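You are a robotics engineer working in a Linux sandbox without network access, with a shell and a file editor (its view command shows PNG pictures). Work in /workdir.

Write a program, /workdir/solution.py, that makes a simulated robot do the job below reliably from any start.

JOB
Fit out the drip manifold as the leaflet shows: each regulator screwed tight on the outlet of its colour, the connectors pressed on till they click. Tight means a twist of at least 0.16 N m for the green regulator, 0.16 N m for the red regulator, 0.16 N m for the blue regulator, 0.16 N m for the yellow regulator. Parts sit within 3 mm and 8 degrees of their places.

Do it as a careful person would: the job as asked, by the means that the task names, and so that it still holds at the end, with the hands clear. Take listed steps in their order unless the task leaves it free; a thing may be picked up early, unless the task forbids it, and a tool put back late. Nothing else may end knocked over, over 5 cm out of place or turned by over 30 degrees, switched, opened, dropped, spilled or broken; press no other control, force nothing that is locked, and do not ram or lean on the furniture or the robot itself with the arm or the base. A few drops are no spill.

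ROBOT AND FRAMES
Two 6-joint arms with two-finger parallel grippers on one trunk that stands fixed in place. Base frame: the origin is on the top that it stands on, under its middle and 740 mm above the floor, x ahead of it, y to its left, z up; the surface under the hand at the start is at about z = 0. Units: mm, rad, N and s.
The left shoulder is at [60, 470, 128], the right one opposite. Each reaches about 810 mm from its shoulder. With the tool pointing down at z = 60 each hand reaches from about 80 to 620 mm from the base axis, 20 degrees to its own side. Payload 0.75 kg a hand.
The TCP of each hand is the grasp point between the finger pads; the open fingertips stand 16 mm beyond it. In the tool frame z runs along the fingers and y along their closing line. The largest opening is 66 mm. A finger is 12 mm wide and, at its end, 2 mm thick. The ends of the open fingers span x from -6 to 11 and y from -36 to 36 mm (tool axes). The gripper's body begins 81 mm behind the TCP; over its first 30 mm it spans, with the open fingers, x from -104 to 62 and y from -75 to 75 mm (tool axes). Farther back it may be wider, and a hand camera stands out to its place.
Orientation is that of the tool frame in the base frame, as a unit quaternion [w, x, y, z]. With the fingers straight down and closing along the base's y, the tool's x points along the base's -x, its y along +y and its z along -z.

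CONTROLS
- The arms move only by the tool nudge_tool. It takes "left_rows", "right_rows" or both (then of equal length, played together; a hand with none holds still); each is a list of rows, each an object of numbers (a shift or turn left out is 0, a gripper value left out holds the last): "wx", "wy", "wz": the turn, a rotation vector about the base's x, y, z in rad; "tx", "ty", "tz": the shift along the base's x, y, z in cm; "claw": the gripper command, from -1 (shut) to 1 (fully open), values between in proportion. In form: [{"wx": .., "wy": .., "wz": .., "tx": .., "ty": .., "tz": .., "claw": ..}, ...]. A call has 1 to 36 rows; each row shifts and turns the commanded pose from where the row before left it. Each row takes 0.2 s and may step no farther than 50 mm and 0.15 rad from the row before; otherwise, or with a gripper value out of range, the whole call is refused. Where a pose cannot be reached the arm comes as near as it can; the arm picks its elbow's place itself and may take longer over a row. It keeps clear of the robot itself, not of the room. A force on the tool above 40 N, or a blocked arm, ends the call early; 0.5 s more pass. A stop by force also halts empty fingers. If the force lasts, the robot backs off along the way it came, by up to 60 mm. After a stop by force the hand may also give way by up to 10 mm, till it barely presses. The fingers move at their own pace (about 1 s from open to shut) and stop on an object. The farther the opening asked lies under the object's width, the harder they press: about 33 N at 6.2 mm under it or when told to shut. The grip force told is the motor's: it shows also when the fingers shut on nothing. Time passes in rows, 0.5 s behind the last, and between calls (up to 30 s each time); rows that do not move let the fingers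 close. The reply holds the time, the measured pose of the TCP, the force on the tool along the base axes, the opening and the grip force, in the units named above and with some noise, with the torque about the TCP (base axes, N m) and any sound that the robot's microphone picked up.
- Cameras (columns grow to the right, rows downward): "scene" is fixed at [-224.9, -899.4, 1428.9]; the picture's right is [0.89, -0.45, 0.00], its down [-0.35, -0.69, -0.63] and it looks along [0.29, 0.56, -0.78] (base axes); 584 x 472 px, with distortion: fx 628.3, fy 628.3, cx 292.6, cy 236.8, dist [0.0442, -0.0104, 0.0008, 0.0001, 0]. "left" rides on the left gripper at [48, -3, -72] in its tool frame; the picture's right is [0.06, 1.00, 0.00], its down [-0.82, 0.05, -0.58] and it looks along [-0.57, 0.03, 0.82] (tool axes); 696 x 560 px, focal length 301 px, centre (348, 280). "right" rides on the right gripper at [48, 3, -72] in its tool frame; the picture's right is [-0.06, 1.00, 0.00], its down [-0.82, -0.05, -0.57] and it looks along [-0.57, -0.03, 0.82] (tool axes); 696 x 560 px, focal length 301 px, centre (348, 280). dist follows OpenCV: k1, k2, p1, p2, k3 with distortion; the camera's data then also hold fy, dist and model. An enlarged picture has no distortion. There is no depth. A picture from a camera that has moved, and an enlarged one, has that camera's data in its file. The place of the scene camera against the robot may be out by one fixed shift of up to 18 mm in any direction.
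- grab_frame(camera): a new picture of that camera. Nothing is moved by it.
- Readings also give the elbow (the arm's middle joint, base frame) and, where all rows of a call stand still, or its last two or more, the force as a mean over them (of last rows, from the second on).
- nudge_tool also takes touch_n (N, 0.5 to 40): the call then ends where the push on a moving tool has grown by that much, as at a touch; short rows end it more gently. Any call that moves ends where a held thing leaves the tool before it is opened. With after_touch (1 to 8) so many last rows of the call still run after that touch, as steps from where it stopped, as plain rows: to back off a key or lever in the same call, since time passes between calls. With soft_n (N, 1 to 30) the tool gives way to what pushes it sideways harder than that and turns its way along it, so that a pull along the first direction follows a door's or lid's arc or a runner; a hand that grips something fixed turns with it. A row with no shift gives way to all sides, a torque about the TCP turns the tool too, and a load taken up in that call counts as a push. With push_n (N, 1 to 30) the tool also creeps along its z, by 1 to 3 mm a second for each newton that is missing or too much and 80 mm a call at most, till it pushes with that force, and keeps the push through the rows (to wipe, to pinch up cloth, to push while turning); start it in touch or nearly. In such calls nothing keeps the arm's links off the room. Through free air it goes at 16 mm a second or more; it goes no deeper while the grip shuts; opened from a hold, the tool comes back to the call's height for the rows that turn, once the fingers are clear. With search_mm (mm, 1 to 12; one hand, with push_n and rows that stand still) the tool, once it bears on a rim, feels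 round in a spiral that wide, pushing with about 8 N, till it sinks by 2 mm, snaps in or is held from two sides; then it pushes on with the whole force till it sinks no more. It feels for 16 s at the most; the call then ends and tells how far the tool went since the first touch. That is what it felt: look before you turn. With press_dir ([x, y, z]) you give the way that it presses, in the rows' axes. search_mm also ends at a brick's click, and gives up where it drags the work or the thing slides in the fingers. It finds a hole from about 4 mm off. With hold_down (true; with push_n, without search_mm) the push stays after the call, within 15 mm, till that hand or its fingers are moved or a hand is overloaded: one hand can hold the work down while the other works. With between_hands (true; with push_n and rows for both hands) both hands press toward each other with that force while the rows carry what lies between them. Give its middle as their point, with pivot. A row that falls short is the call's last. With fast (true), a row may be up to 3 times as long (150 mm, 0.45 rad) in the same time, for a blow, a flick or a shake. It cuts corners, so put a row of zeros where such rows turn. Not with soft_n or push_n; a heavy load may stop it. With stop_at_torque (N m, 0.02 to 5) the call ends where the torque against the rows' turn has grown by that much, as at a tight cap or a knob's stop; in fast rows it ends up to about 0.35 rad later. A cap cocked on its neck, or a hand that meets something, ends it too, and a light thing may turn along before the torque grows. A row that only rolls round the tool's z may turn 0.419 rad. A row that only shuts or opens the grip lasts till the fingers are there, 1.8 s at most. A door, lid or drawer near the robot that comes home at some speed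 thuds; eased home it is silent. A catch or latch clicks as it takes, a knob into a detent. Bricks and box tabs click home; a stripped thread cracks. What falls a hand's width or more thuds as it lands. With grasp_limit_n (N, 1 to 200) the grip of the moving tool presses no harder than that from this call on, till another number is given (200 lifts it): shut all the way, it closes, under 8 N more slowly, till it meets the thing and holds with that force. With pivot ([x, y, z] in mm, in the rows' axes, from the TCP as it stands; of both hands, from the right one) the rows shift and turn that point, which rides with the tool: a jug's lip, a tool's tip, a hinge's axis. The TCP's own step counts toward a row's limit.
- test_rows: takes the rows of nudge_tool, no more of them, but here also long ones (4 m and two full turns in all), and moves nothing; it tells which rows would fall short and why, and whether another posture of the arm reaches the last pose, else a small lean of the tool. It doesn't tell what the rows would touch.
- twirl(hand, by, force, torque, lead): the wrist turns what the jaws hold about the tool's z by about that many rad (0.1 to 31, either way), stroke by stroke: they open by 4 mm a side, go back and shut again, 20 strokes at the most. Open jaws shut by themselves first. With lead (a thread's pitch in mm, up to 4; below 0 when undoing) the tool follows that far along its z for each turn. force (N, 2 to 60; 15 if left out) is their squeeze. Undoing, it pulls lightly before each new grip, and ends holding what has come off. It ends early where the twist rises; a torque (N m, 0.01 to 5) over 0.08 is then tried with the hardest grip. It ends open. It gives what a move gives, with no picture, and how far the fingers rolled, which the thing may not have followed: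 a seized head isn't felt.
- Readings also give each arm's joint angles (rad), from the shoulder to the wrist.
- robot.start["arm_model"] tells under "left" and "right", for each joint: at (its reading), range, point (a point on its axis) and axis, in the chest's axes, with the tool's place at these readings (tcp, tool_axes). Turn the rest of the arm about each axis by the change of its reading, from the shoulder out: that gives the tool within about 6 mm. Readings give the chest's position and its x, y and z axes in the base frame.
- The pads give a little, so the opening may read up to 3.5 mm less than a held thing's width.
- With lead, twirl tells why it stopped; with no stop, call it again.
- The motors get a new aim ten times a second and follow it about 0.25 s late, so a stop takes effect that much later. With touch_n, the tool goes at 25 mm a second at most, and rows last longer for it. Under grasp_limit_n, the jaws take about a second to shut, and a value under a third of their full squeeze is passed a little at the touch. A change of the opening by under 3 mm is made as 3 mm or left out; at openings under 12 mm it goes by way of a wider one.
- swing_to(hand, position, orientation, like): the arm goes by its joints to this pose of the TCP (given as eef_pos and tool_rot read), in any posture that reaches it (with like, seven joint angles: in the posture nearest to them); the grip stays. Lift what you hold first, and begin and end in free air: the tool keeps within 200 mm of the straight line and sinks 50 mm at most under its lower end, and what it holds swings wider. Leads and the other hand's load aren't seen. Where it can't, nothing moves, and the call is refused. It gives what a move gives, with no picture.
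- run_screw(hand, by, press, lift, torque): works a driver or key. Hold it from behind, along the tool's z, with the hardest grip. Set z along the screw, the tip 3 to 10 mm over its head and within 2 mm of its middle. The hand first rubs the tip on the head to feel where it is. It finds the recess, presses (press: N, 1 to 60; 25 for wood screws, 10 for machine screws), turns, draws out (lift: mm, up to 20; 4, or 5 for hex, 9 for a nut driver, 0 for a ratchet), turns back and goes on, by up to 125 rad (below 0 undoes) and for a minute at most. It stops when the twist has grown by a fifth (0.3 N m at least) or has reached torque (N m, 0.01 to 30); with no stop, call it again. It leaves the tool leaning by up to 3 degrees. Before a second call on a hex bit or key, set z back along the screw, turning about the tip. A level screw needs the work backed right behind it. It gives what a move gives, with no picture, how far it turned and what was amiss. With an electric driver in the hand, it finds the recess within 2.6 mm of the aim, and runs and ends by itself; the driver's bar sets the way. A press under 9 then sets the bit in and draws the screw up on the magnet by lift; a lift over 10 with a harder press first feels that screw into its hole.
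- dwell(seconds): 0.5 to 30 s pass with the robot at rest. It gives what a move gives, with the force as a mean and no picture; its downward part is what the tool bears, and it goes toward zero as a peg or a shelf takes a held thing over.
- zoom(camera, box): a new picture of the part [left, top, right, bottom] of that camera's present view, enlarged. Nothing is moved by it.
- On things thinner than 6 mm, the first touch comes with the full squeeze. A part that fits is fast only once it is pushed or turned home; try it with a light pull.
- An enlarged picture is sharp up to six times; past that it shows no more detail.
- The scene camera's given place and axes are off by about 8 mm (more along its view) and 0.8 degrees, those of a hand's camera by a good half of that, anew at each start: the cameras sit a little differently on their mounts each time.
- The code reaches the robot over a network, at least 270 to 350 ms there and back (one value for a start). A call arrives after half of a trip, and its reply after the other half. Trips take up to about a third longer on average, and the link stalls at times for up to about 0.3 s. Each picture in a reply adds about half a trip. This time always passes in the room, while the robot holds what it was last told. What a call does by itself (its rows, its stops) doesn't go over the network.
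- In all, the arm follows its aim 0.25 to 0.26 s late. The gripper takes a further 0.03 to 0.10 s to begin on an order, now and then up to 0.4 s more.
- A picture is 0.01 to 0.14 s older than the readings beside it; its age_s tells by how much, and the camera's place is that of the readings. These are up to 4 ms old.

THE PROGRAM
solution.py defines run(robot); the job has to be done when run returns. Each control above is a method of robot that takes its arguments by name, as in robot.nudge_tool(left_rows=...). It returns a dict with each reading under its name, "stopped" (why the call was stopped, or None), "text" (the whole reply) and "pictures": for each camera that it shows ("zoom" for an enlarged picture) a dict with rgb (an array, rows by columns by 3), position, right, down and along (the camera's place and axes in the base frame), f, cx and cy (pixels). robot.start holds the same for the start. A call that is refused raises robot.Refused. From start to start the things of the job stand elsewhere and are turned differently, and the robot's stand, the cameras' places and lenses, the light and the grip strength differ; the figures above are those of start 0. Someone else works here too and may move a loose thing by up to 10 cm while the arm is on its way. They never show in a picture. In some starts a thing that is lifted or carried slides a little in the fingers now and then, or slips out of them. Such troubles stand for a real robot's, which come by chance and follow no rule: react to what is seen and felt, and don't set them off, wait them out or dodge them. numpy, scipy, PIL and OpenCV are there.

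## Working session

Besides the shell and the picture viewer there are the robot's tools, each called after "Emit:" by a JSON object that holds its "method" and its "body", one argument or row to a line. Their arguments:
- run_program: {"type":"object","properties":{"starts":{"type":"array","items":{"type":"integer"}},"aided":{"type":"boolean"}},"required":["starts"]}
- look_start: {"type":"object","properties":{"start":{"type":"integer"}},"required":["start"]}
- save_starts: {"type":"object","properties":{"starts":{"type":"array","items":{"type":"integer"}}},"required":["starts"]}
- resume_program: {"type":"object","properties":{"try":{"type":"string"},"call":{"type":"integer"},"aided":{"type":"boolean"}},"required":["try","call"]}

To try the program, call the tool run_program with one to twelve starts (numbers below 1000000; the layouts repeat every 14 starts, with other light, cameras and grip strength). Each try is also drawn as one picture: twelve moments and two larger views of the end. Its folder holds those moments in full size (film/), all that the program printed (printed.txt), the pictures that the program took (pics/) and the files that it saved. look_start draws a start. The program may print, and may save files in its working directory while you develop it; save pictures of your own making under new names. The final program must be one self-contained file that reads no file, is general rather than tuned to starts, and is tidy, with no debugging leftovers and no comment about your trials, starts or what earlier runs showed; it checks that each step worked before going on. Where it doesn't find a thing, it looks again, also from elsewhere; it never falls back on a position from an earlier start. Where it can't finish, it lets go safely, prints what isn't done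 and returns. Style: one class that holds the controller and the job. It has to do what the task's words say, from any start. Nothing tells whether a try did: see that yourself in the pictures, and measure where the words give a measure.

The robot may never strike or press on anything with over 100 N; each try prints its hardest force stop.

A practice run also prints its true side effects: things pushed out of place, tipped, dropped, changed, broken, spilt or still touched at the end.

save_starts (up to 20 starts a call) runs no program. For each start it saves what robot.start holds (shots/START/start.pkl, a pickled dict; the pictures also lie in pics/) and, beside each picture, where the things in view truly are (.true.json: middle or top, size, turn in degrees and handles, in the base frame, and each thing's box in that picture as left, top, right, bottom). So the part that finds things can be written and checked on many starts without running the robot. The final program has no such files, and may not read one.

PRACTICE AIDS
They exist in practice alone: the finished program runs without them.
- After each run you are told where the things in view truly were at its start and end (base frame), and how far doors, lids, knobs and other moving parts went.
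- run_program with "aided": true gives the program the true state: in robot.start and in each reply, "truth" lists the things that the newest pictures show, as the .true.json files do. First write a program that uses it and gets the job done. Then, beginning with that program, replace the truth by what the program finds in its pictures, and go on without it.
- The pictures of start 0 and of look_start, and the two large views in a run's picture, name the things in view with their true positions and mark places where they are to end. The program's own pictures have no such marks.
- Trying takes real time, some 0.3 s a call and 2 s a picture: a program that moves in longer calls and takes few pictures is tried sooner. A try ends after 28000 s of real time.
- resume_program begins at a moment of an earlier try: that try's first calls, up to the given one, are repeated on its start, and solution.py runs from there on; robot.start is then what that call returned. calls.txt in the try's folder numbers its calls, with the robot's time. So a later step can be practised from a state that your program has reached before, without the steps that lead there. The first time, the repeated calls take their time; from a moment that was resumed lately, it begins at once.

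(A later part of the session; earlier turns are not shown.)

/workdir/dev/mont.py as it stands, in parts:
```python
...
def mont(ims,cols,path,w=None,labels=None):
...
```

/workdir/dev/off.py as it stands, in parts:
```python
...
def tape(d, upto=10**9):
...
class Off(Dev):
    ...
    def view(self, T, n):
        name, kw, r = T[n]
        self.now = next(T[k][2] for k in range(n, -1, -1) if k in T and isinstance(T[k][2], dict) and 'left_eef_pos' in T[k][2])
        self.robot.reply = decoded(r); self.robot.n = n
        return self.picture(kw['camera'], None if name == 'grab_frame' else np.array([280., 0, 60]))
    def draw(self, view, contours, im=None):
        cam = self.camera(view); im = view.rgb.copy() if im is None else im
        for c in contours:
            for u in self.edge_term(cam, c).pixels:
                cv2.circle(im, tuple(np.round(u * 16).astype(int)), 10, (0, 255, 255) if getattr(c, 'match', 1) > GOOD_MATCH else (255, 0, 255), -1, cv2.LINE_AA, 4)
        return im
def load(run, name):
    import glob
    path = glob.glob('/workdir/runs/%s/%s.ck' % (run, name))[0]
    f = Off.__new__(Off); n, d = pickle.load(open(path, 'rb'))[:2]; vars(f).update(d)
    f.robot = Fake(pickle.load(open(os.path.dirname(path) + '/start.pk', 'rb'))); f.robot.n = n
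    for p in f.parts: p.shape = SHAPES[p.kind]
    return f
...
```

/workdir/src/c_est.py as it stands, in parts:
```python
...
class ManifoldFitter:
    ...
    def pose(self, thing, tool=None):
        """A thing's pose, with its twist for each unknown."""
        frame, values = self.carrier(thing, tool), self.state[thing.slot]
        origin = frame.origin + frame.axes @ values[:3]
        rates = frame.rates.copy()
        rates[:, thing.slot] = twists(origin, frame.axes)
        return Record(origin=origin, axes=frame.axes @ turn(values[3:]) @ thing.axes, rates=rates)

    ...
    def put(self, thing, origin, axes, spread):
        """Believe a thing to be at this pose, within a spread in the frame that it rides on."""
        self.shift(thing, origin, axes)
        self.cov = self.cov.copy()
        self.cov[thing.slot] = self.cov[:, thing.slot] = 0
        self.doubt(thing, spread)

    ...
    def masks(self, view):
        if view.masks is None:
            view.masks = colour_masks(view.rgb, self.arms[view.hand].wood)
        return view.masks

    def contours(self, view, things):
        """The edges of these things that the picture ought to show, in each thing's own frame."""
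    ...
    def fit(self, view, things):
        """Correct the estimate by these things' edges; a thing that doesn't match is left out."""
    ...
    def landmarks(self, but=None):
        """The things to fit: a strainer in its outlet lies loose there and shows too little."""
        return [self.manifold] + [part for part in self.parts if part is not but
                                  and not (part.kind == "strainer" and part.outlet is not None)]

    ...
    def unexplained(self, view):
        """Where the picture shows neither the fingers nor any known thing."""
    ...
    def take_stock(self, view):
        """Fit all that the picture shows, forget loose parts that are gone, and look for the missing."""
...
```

View /workdir/pics/b.png

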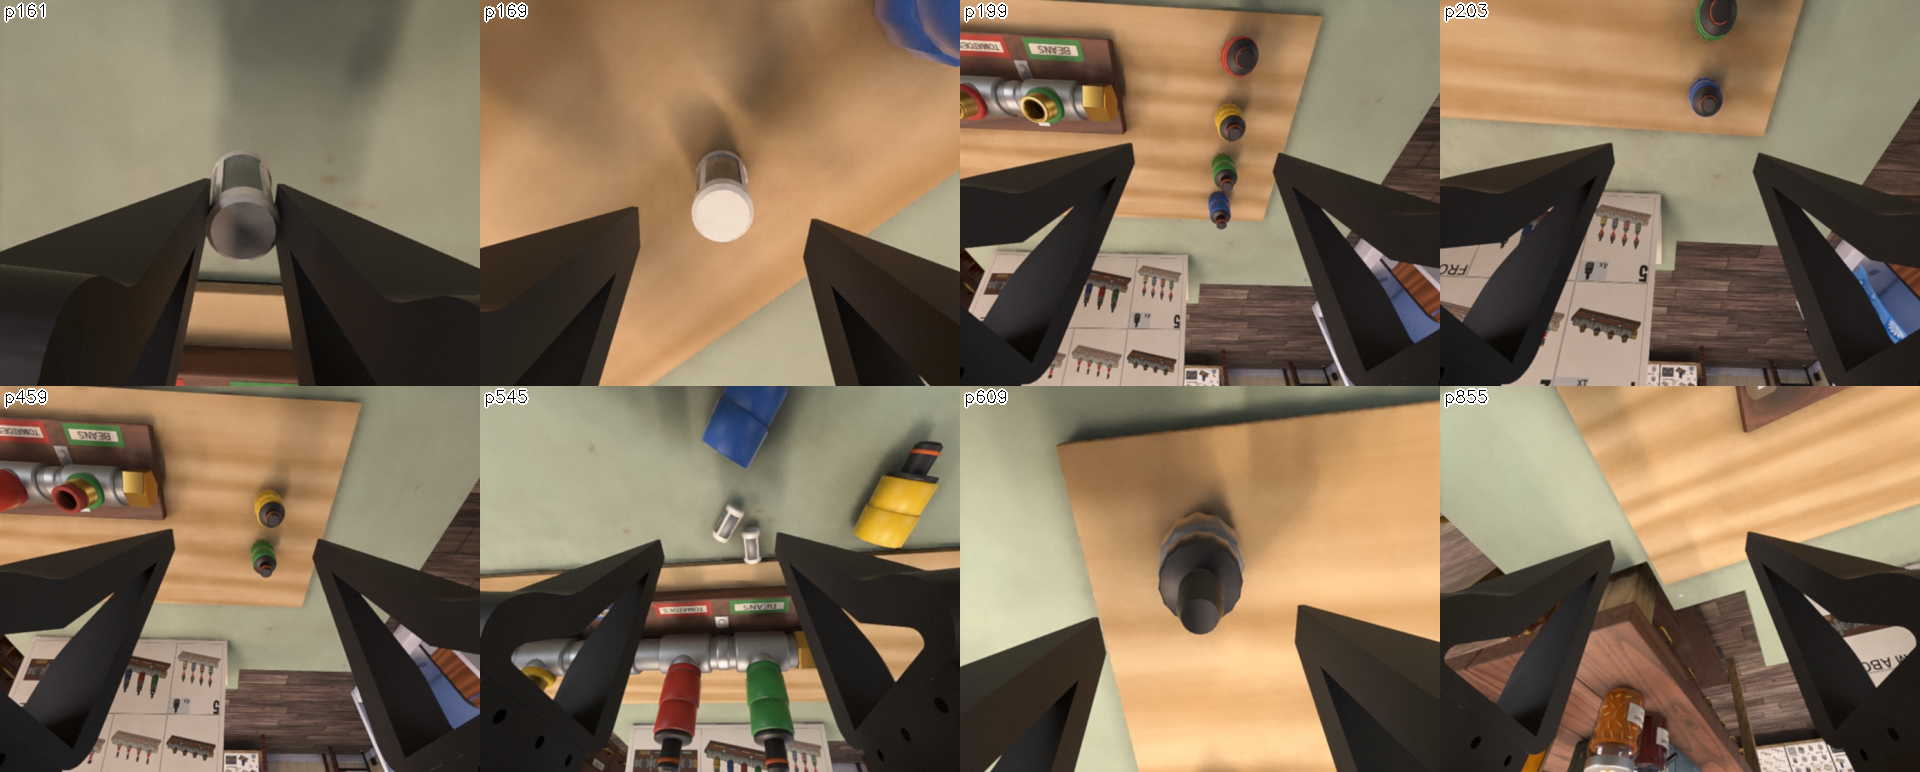

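View /workdir/pics/a.png

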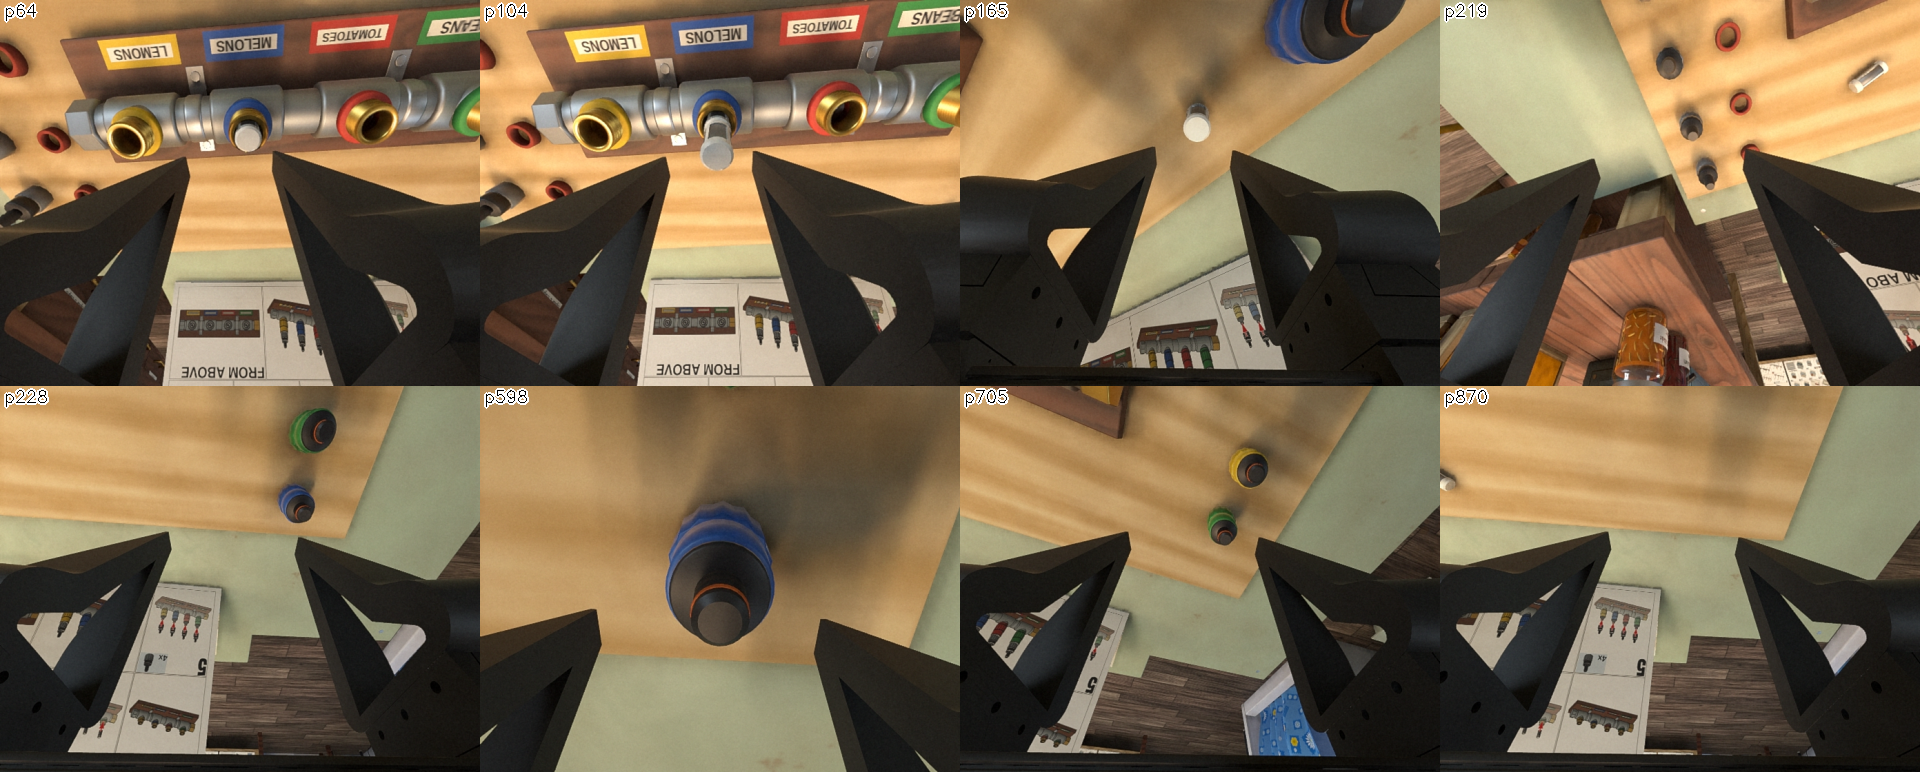

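```bash
cd /workdir; cat >> dev/off.py <<'E'
def before(run, n):
    import glob
    names = [os.path.basename(g)[:-3] for g in glob.glob('/workdir/runs/%s/*.ck' % run)]
    name = max((x for x in names if int(x.split('_')[-1]) <= n), key=lambda x: int(x.split('_')[-1]))
    f = load(run, name)
    if run.startswith('011'):
        for p in f.parts:
            if p.outlet is not None:
                i, p.outlet = p.outlet, None; P = f.pose(p); p.outlet = i; f.put(p, P.origin, P.axes, [.6, .6, .7, .015, .015, .001])
    return f
E
cat > dev/t9.py <<'E'
exec(open('/workdir/dev/off.py').read())
cases=[tuple(map(int,a.split(':'))) for a in sys.argv[1:]]
ims=[];T={}
for s,n in cases:
    run='011_start%d'%s
    if s not in T: T={s:tape(run)}
    n=max(k for k in T[s] if k<=n and T[s][k][0]=='grab_frame')
    f=before(run,n)
    for a in f.arms.values(): a.held=None
    for p in f.parts:
        if p.outlet is None: p.known=False; p.hand=None
    v=f.view(T[s],n); f.picture=lambda *a,**k:v
    f.log=lambda *a: print(s,n,*a) if 'patch' in a[0] else None
    t=time.time(); f.take_stock(v); print(s,n,'time %.1f'%(time.time()-t))
    im=f.draw(v,f.contours(v,[p for p in f.parts if p.outlet is None]))
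    ims.append(im)
mont(ims,4,'/workdir/pics/a.png',480,cases)
E
python3 dev/t9.py 9:545 9:453 9:193 9:601 3:219 3:870 10:553 6:548 6:700 5:293 5:333 5:300 | sed -e 's/  */ /g'
```

```text
9 545 patch regulator blue [[380.18 44.24]] 0.72 [80.12 61.48 18.61] [-0.84 0.54 -0.01] 0.1
9 545 patch regulator yellow [[597.12 187.35]] 0.72 [149.47 186.5 19.25] [-0.99 0.17 -0.03] 0.1
9 545 patch strainer white [[349.56 339.05]] 0.48 [213.97 52.43 23.27] [ 1. -0.08 -0.05] 4.0
9 545 patch strainer white [[393.53 236.6 ]] 0.71 [173.06 84.42 7.76] [-1. -0.09 -0.02] 0.1
9 545 patch strainer white [[357.17 203.13]] 0.69 [172.53 84.11 8.12] [-1. -0.09 -0.02] 0.1
9 545 time 2.9
9 453 patch regulator blue [[380.25 38.51]] 0.61 [79.34 60. 18.27] [-0.84 0.54 -0.03] 0.1
9 453 patch strainer white [[353.83 335.85]] 0.48 [213.89 47.07 23.34] [ 0.99 0.1 -0.04] 4.0
9 453 patch strainer white [[383.09 233.69]] 0.62 [173.43 75.95 8.05] [-1. -0.09 -0.02] 0.1
9 453 patch strainer white [[352.9 179.99]] 0.38 [117.19 56.48 0. ] [0. 0. 1.] 0.1
9 453 time 2.5
9 193 patch strainer white [[337.47 363.05]] 0.48 [237.15 47.08 28.23] [-0.74 0.67 -0.04] 4.0
9 193 time 0.7
9 601 patch regulator blue [[401.78 37.09]] 0.52 [79.04 61.66 18.24] [-0.8 0.59 -0.11] 0.1
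9 601 patch regulator yellow [[589.66 214.17]] 0.70 [149.49 186.55 19.09] [-0.99 0.17 -0.03] 0.1
9 601 patch connector dark [[345.99 138.85]] 0.55 [138.61 45.93 14.61] [-1. 0.05 -0.02] 0.1
9 601 patch strainer white [[331.07 340.56]] 0.47 [213.04 52.9 23.99] [ 1. -0.08 -0.05] 4.0
9 601 patch strainer white [[389.22 242.15]] 0.49 [159.21 57.42 9.44] [ 0.03 1. -0.08] 3.0
9 601 patch strainer white [[356.21 240.96]] 0.62 [156.32 88.19 14.67] [ 0.12 -0.99 -0.03] 3.0
9 601 time 3.6
3 219 patch connector dark [[290.32 283.11]] 0.33 [ 441.76 -390.76 9. ] [0. 0. 1.] 3.0
3 219 patch connector dark [[386.39 249.31]] 0.81 [ 442.27 -287.11 8.99] [-0. -0. 1.] 0.1
3 219 patch collar red [[435.76 150.6 ]] 0.96 [ 371.53 -222.14 9. ] [0. 0. 1.] 0.1
3 219 patch collar red [[417.54 53.67]] 0.84 [ 301.3 -222.51 9. ] [ 0. -0. 1.] 0.1
3 219 patch strainer white [[398.07 301. ]] 0.37 [ 507.13 -292.98 0. ] [0. 0. 1.] 0.1
3 219 patch strainer white [[688.31 264.98]] 0.00 [565.97 -3.69 0. ] [0. 0. 1.] 3.0
3 219 patch strainer white [[120.49 255.54]] 0.54 [ 361.22 -606.24 9.76] [-0.18 0.98 0.06] 0.1
3 219 patch strainer white [[569.93 234.39]] 0.16 [ 479.29 -122.92 9. ] [0. 0. 1.] 3.0
3 219 patch strainer white [[623.52 111.43]] 0.72 [386.79 -61.78 16.75] [ 0.43 -0.9 -0.03] 0.1
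3 219 time 2.9
3 870 patch strainer white [[111.32 218.48]] 0.19 [503.05 61.31 0. ] [0. 0. 1.] 3.0
3 870 patch strainer white [[ 4.77 141.66]] 0.36 [440.35 10.77 9. ] [0. 0. 1.] 0.1
3 870 time 1.0
10 553 patch regulator yellow [[340.31 125.49]] 0.75 [256.61 242.98 9. ] [-0. 0. 1.] 0.1
10 553 time 0.3
6 548 patch regulator yellow [[377.58 177.35]] 0.29 [120.2 -56.35 0. ] [0. 0. 1.] 0.1
6 548 patch connector dark [[414.46 196.6 ]] 0.43 [133.74 -47.01 13.07] [0.44 0.9 0.08] 0.1
6 548 time 1.2
6 700 patch regulator yellow [[446.12 219.42]] 0.73 [138.81 -28.11 18.52] [ 0.15 0.99 -0.05] 0.1
6 700 patch connector dark [[375.76 353.89]] 0.45 [236.08 -62.49 29.58] [-0.35 0.93 0.09] 4.0
6 700 patch connector dark [[671.34 338.74]] 0.00 [196.01 145.33 27. ] [0. 0. 1.] 4.0
6 700 patch connector dark [[ 33.48 285.18]] 0.73 [ 202.27 -299.15 13.69] [-0.08 0.99 -0.07] 0.1
6 700 patch connector dark [[417.55 123.89]] 0.37 [ 88.93 -32.41 0. ] [0. 0. 1.] 0.1
6 700 patch collar red [[328.81 165.43]] 0.94 [115.27 -75.78 0. ] [-0. -0. 1.] 0.1
6 700 time 2.3
5 293 patch connector dark [[ 24.72 270.56]] 0.85 [ 170.7 -101.11 15.46] [-0.05 -1. 0.01] 0.1
5 293 patch connector dark [[482.41 67.13]] 0.10 [73.6 88.1 0. ] [0. 0. 1.] 0.1
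5 293 patch collar red [[378.29 185.5 ]] 0.37 [117.68 62.51 0. ] [0. 0. 1.] 0.1
5 293 time 1.6
5 333 patch regulator red [[351.56 179.29]] 0.20 [111.36 52.85 0. ] [0. 0. 1.] 0.1
5 333 patch connector dark [[ 41.81 333.68]] 0.00 [176.68 -75.12 27. ] [0. 0. 1.] 4.0
5 333 patch connector dark [[ 24.51 269.52]] 0.62 [ 171.93 -135.45 15.01] [-0.13 0.99 0.01] 0.1
5 333 patch connector dark [[374.79 141.15]] 0.24 [96.5 60.05 0. ] [0. 0. 1.] 0.1
5 333 patch collar red [[351.56 179.29]] 0.41 [115.76 52.99 0. ] [0. 0. 1.] 0.1
5 333 time 2.6
5 300 patch collar red [[357.84 180.36]] 0.96 [ 427.5 -224.15 9.02] [-0. 0. 1.] 0.1
5 300 time 0.5
```

View /workdir/pics/a.png

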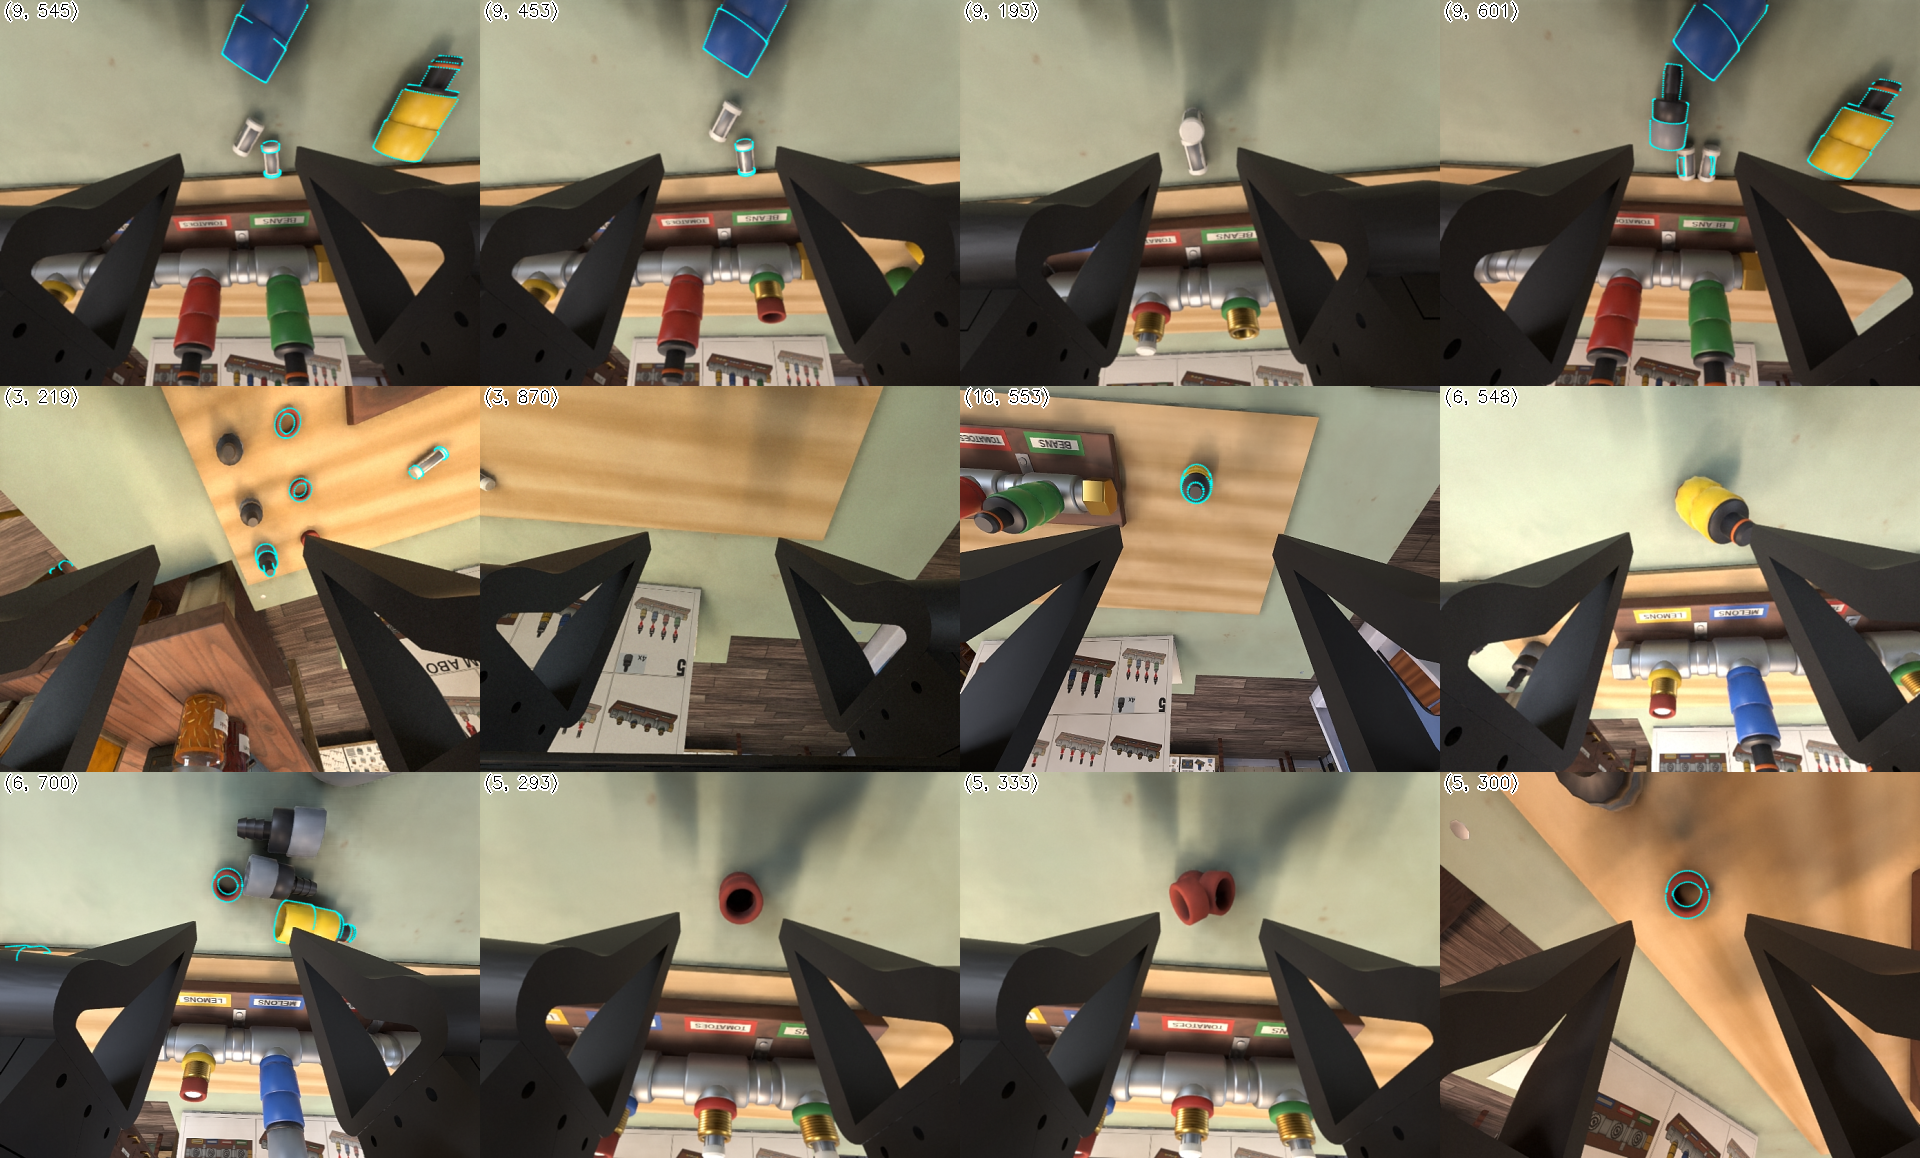

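```bash
cd /workdir; cat > dev/t10.py <<'E'
exec(open('/workdir/dev/off.py').read())
cases=[tuple(map(int,a.split(':'))) for a in sys.argv[1:]]
ims=[];T={}
for s,n in cases:
    run='011_start%d'%s
    if s not in T: T={s:tape(run)}
    n=max(k for k in T[s] if k<=n and T[s][k][0]=='grab_frame')
    f=before(run,n)
    for a in f.arms.values(): a.held=None
    for p in f.parts:
        if p.outlet is None: p.known=False; p.hand=None
    v=f.view(T[s],n); f.fit(v,f.landmarks())
    m=f.masks(v); u=f.unexplained(v); im=v.rgb.copy()
    im[~u]//=3; im[m['white']&u]=(0,255,255); im[m['dark']&u]=(255,0,255); im[m['red']&u]=(255,0,0)
    ims.append(im)
    lab=v.image; g=np.sqrt(sum(cv2.Sobel(lab[...,c],-1,1,0)**2+cv2.Sobel(lab[...,c],-1,0,1)**2 for c in range(3)))/8/(lab[...,0]+35)
    e=(np.clip(g/0.06,0,1)*255).astype(np.uint8); e=np.dstack([e,e,e]); e[(g>0.03)&u,0]=0; e[~u]//=4
    ims.append(e)
mont(ims,4,'/workdir/pics/a.png',480)
E
python3 dev/t10.py 9:545 9:193 3:219 6:700 5:293 10:553
```

```text
(no output)
```

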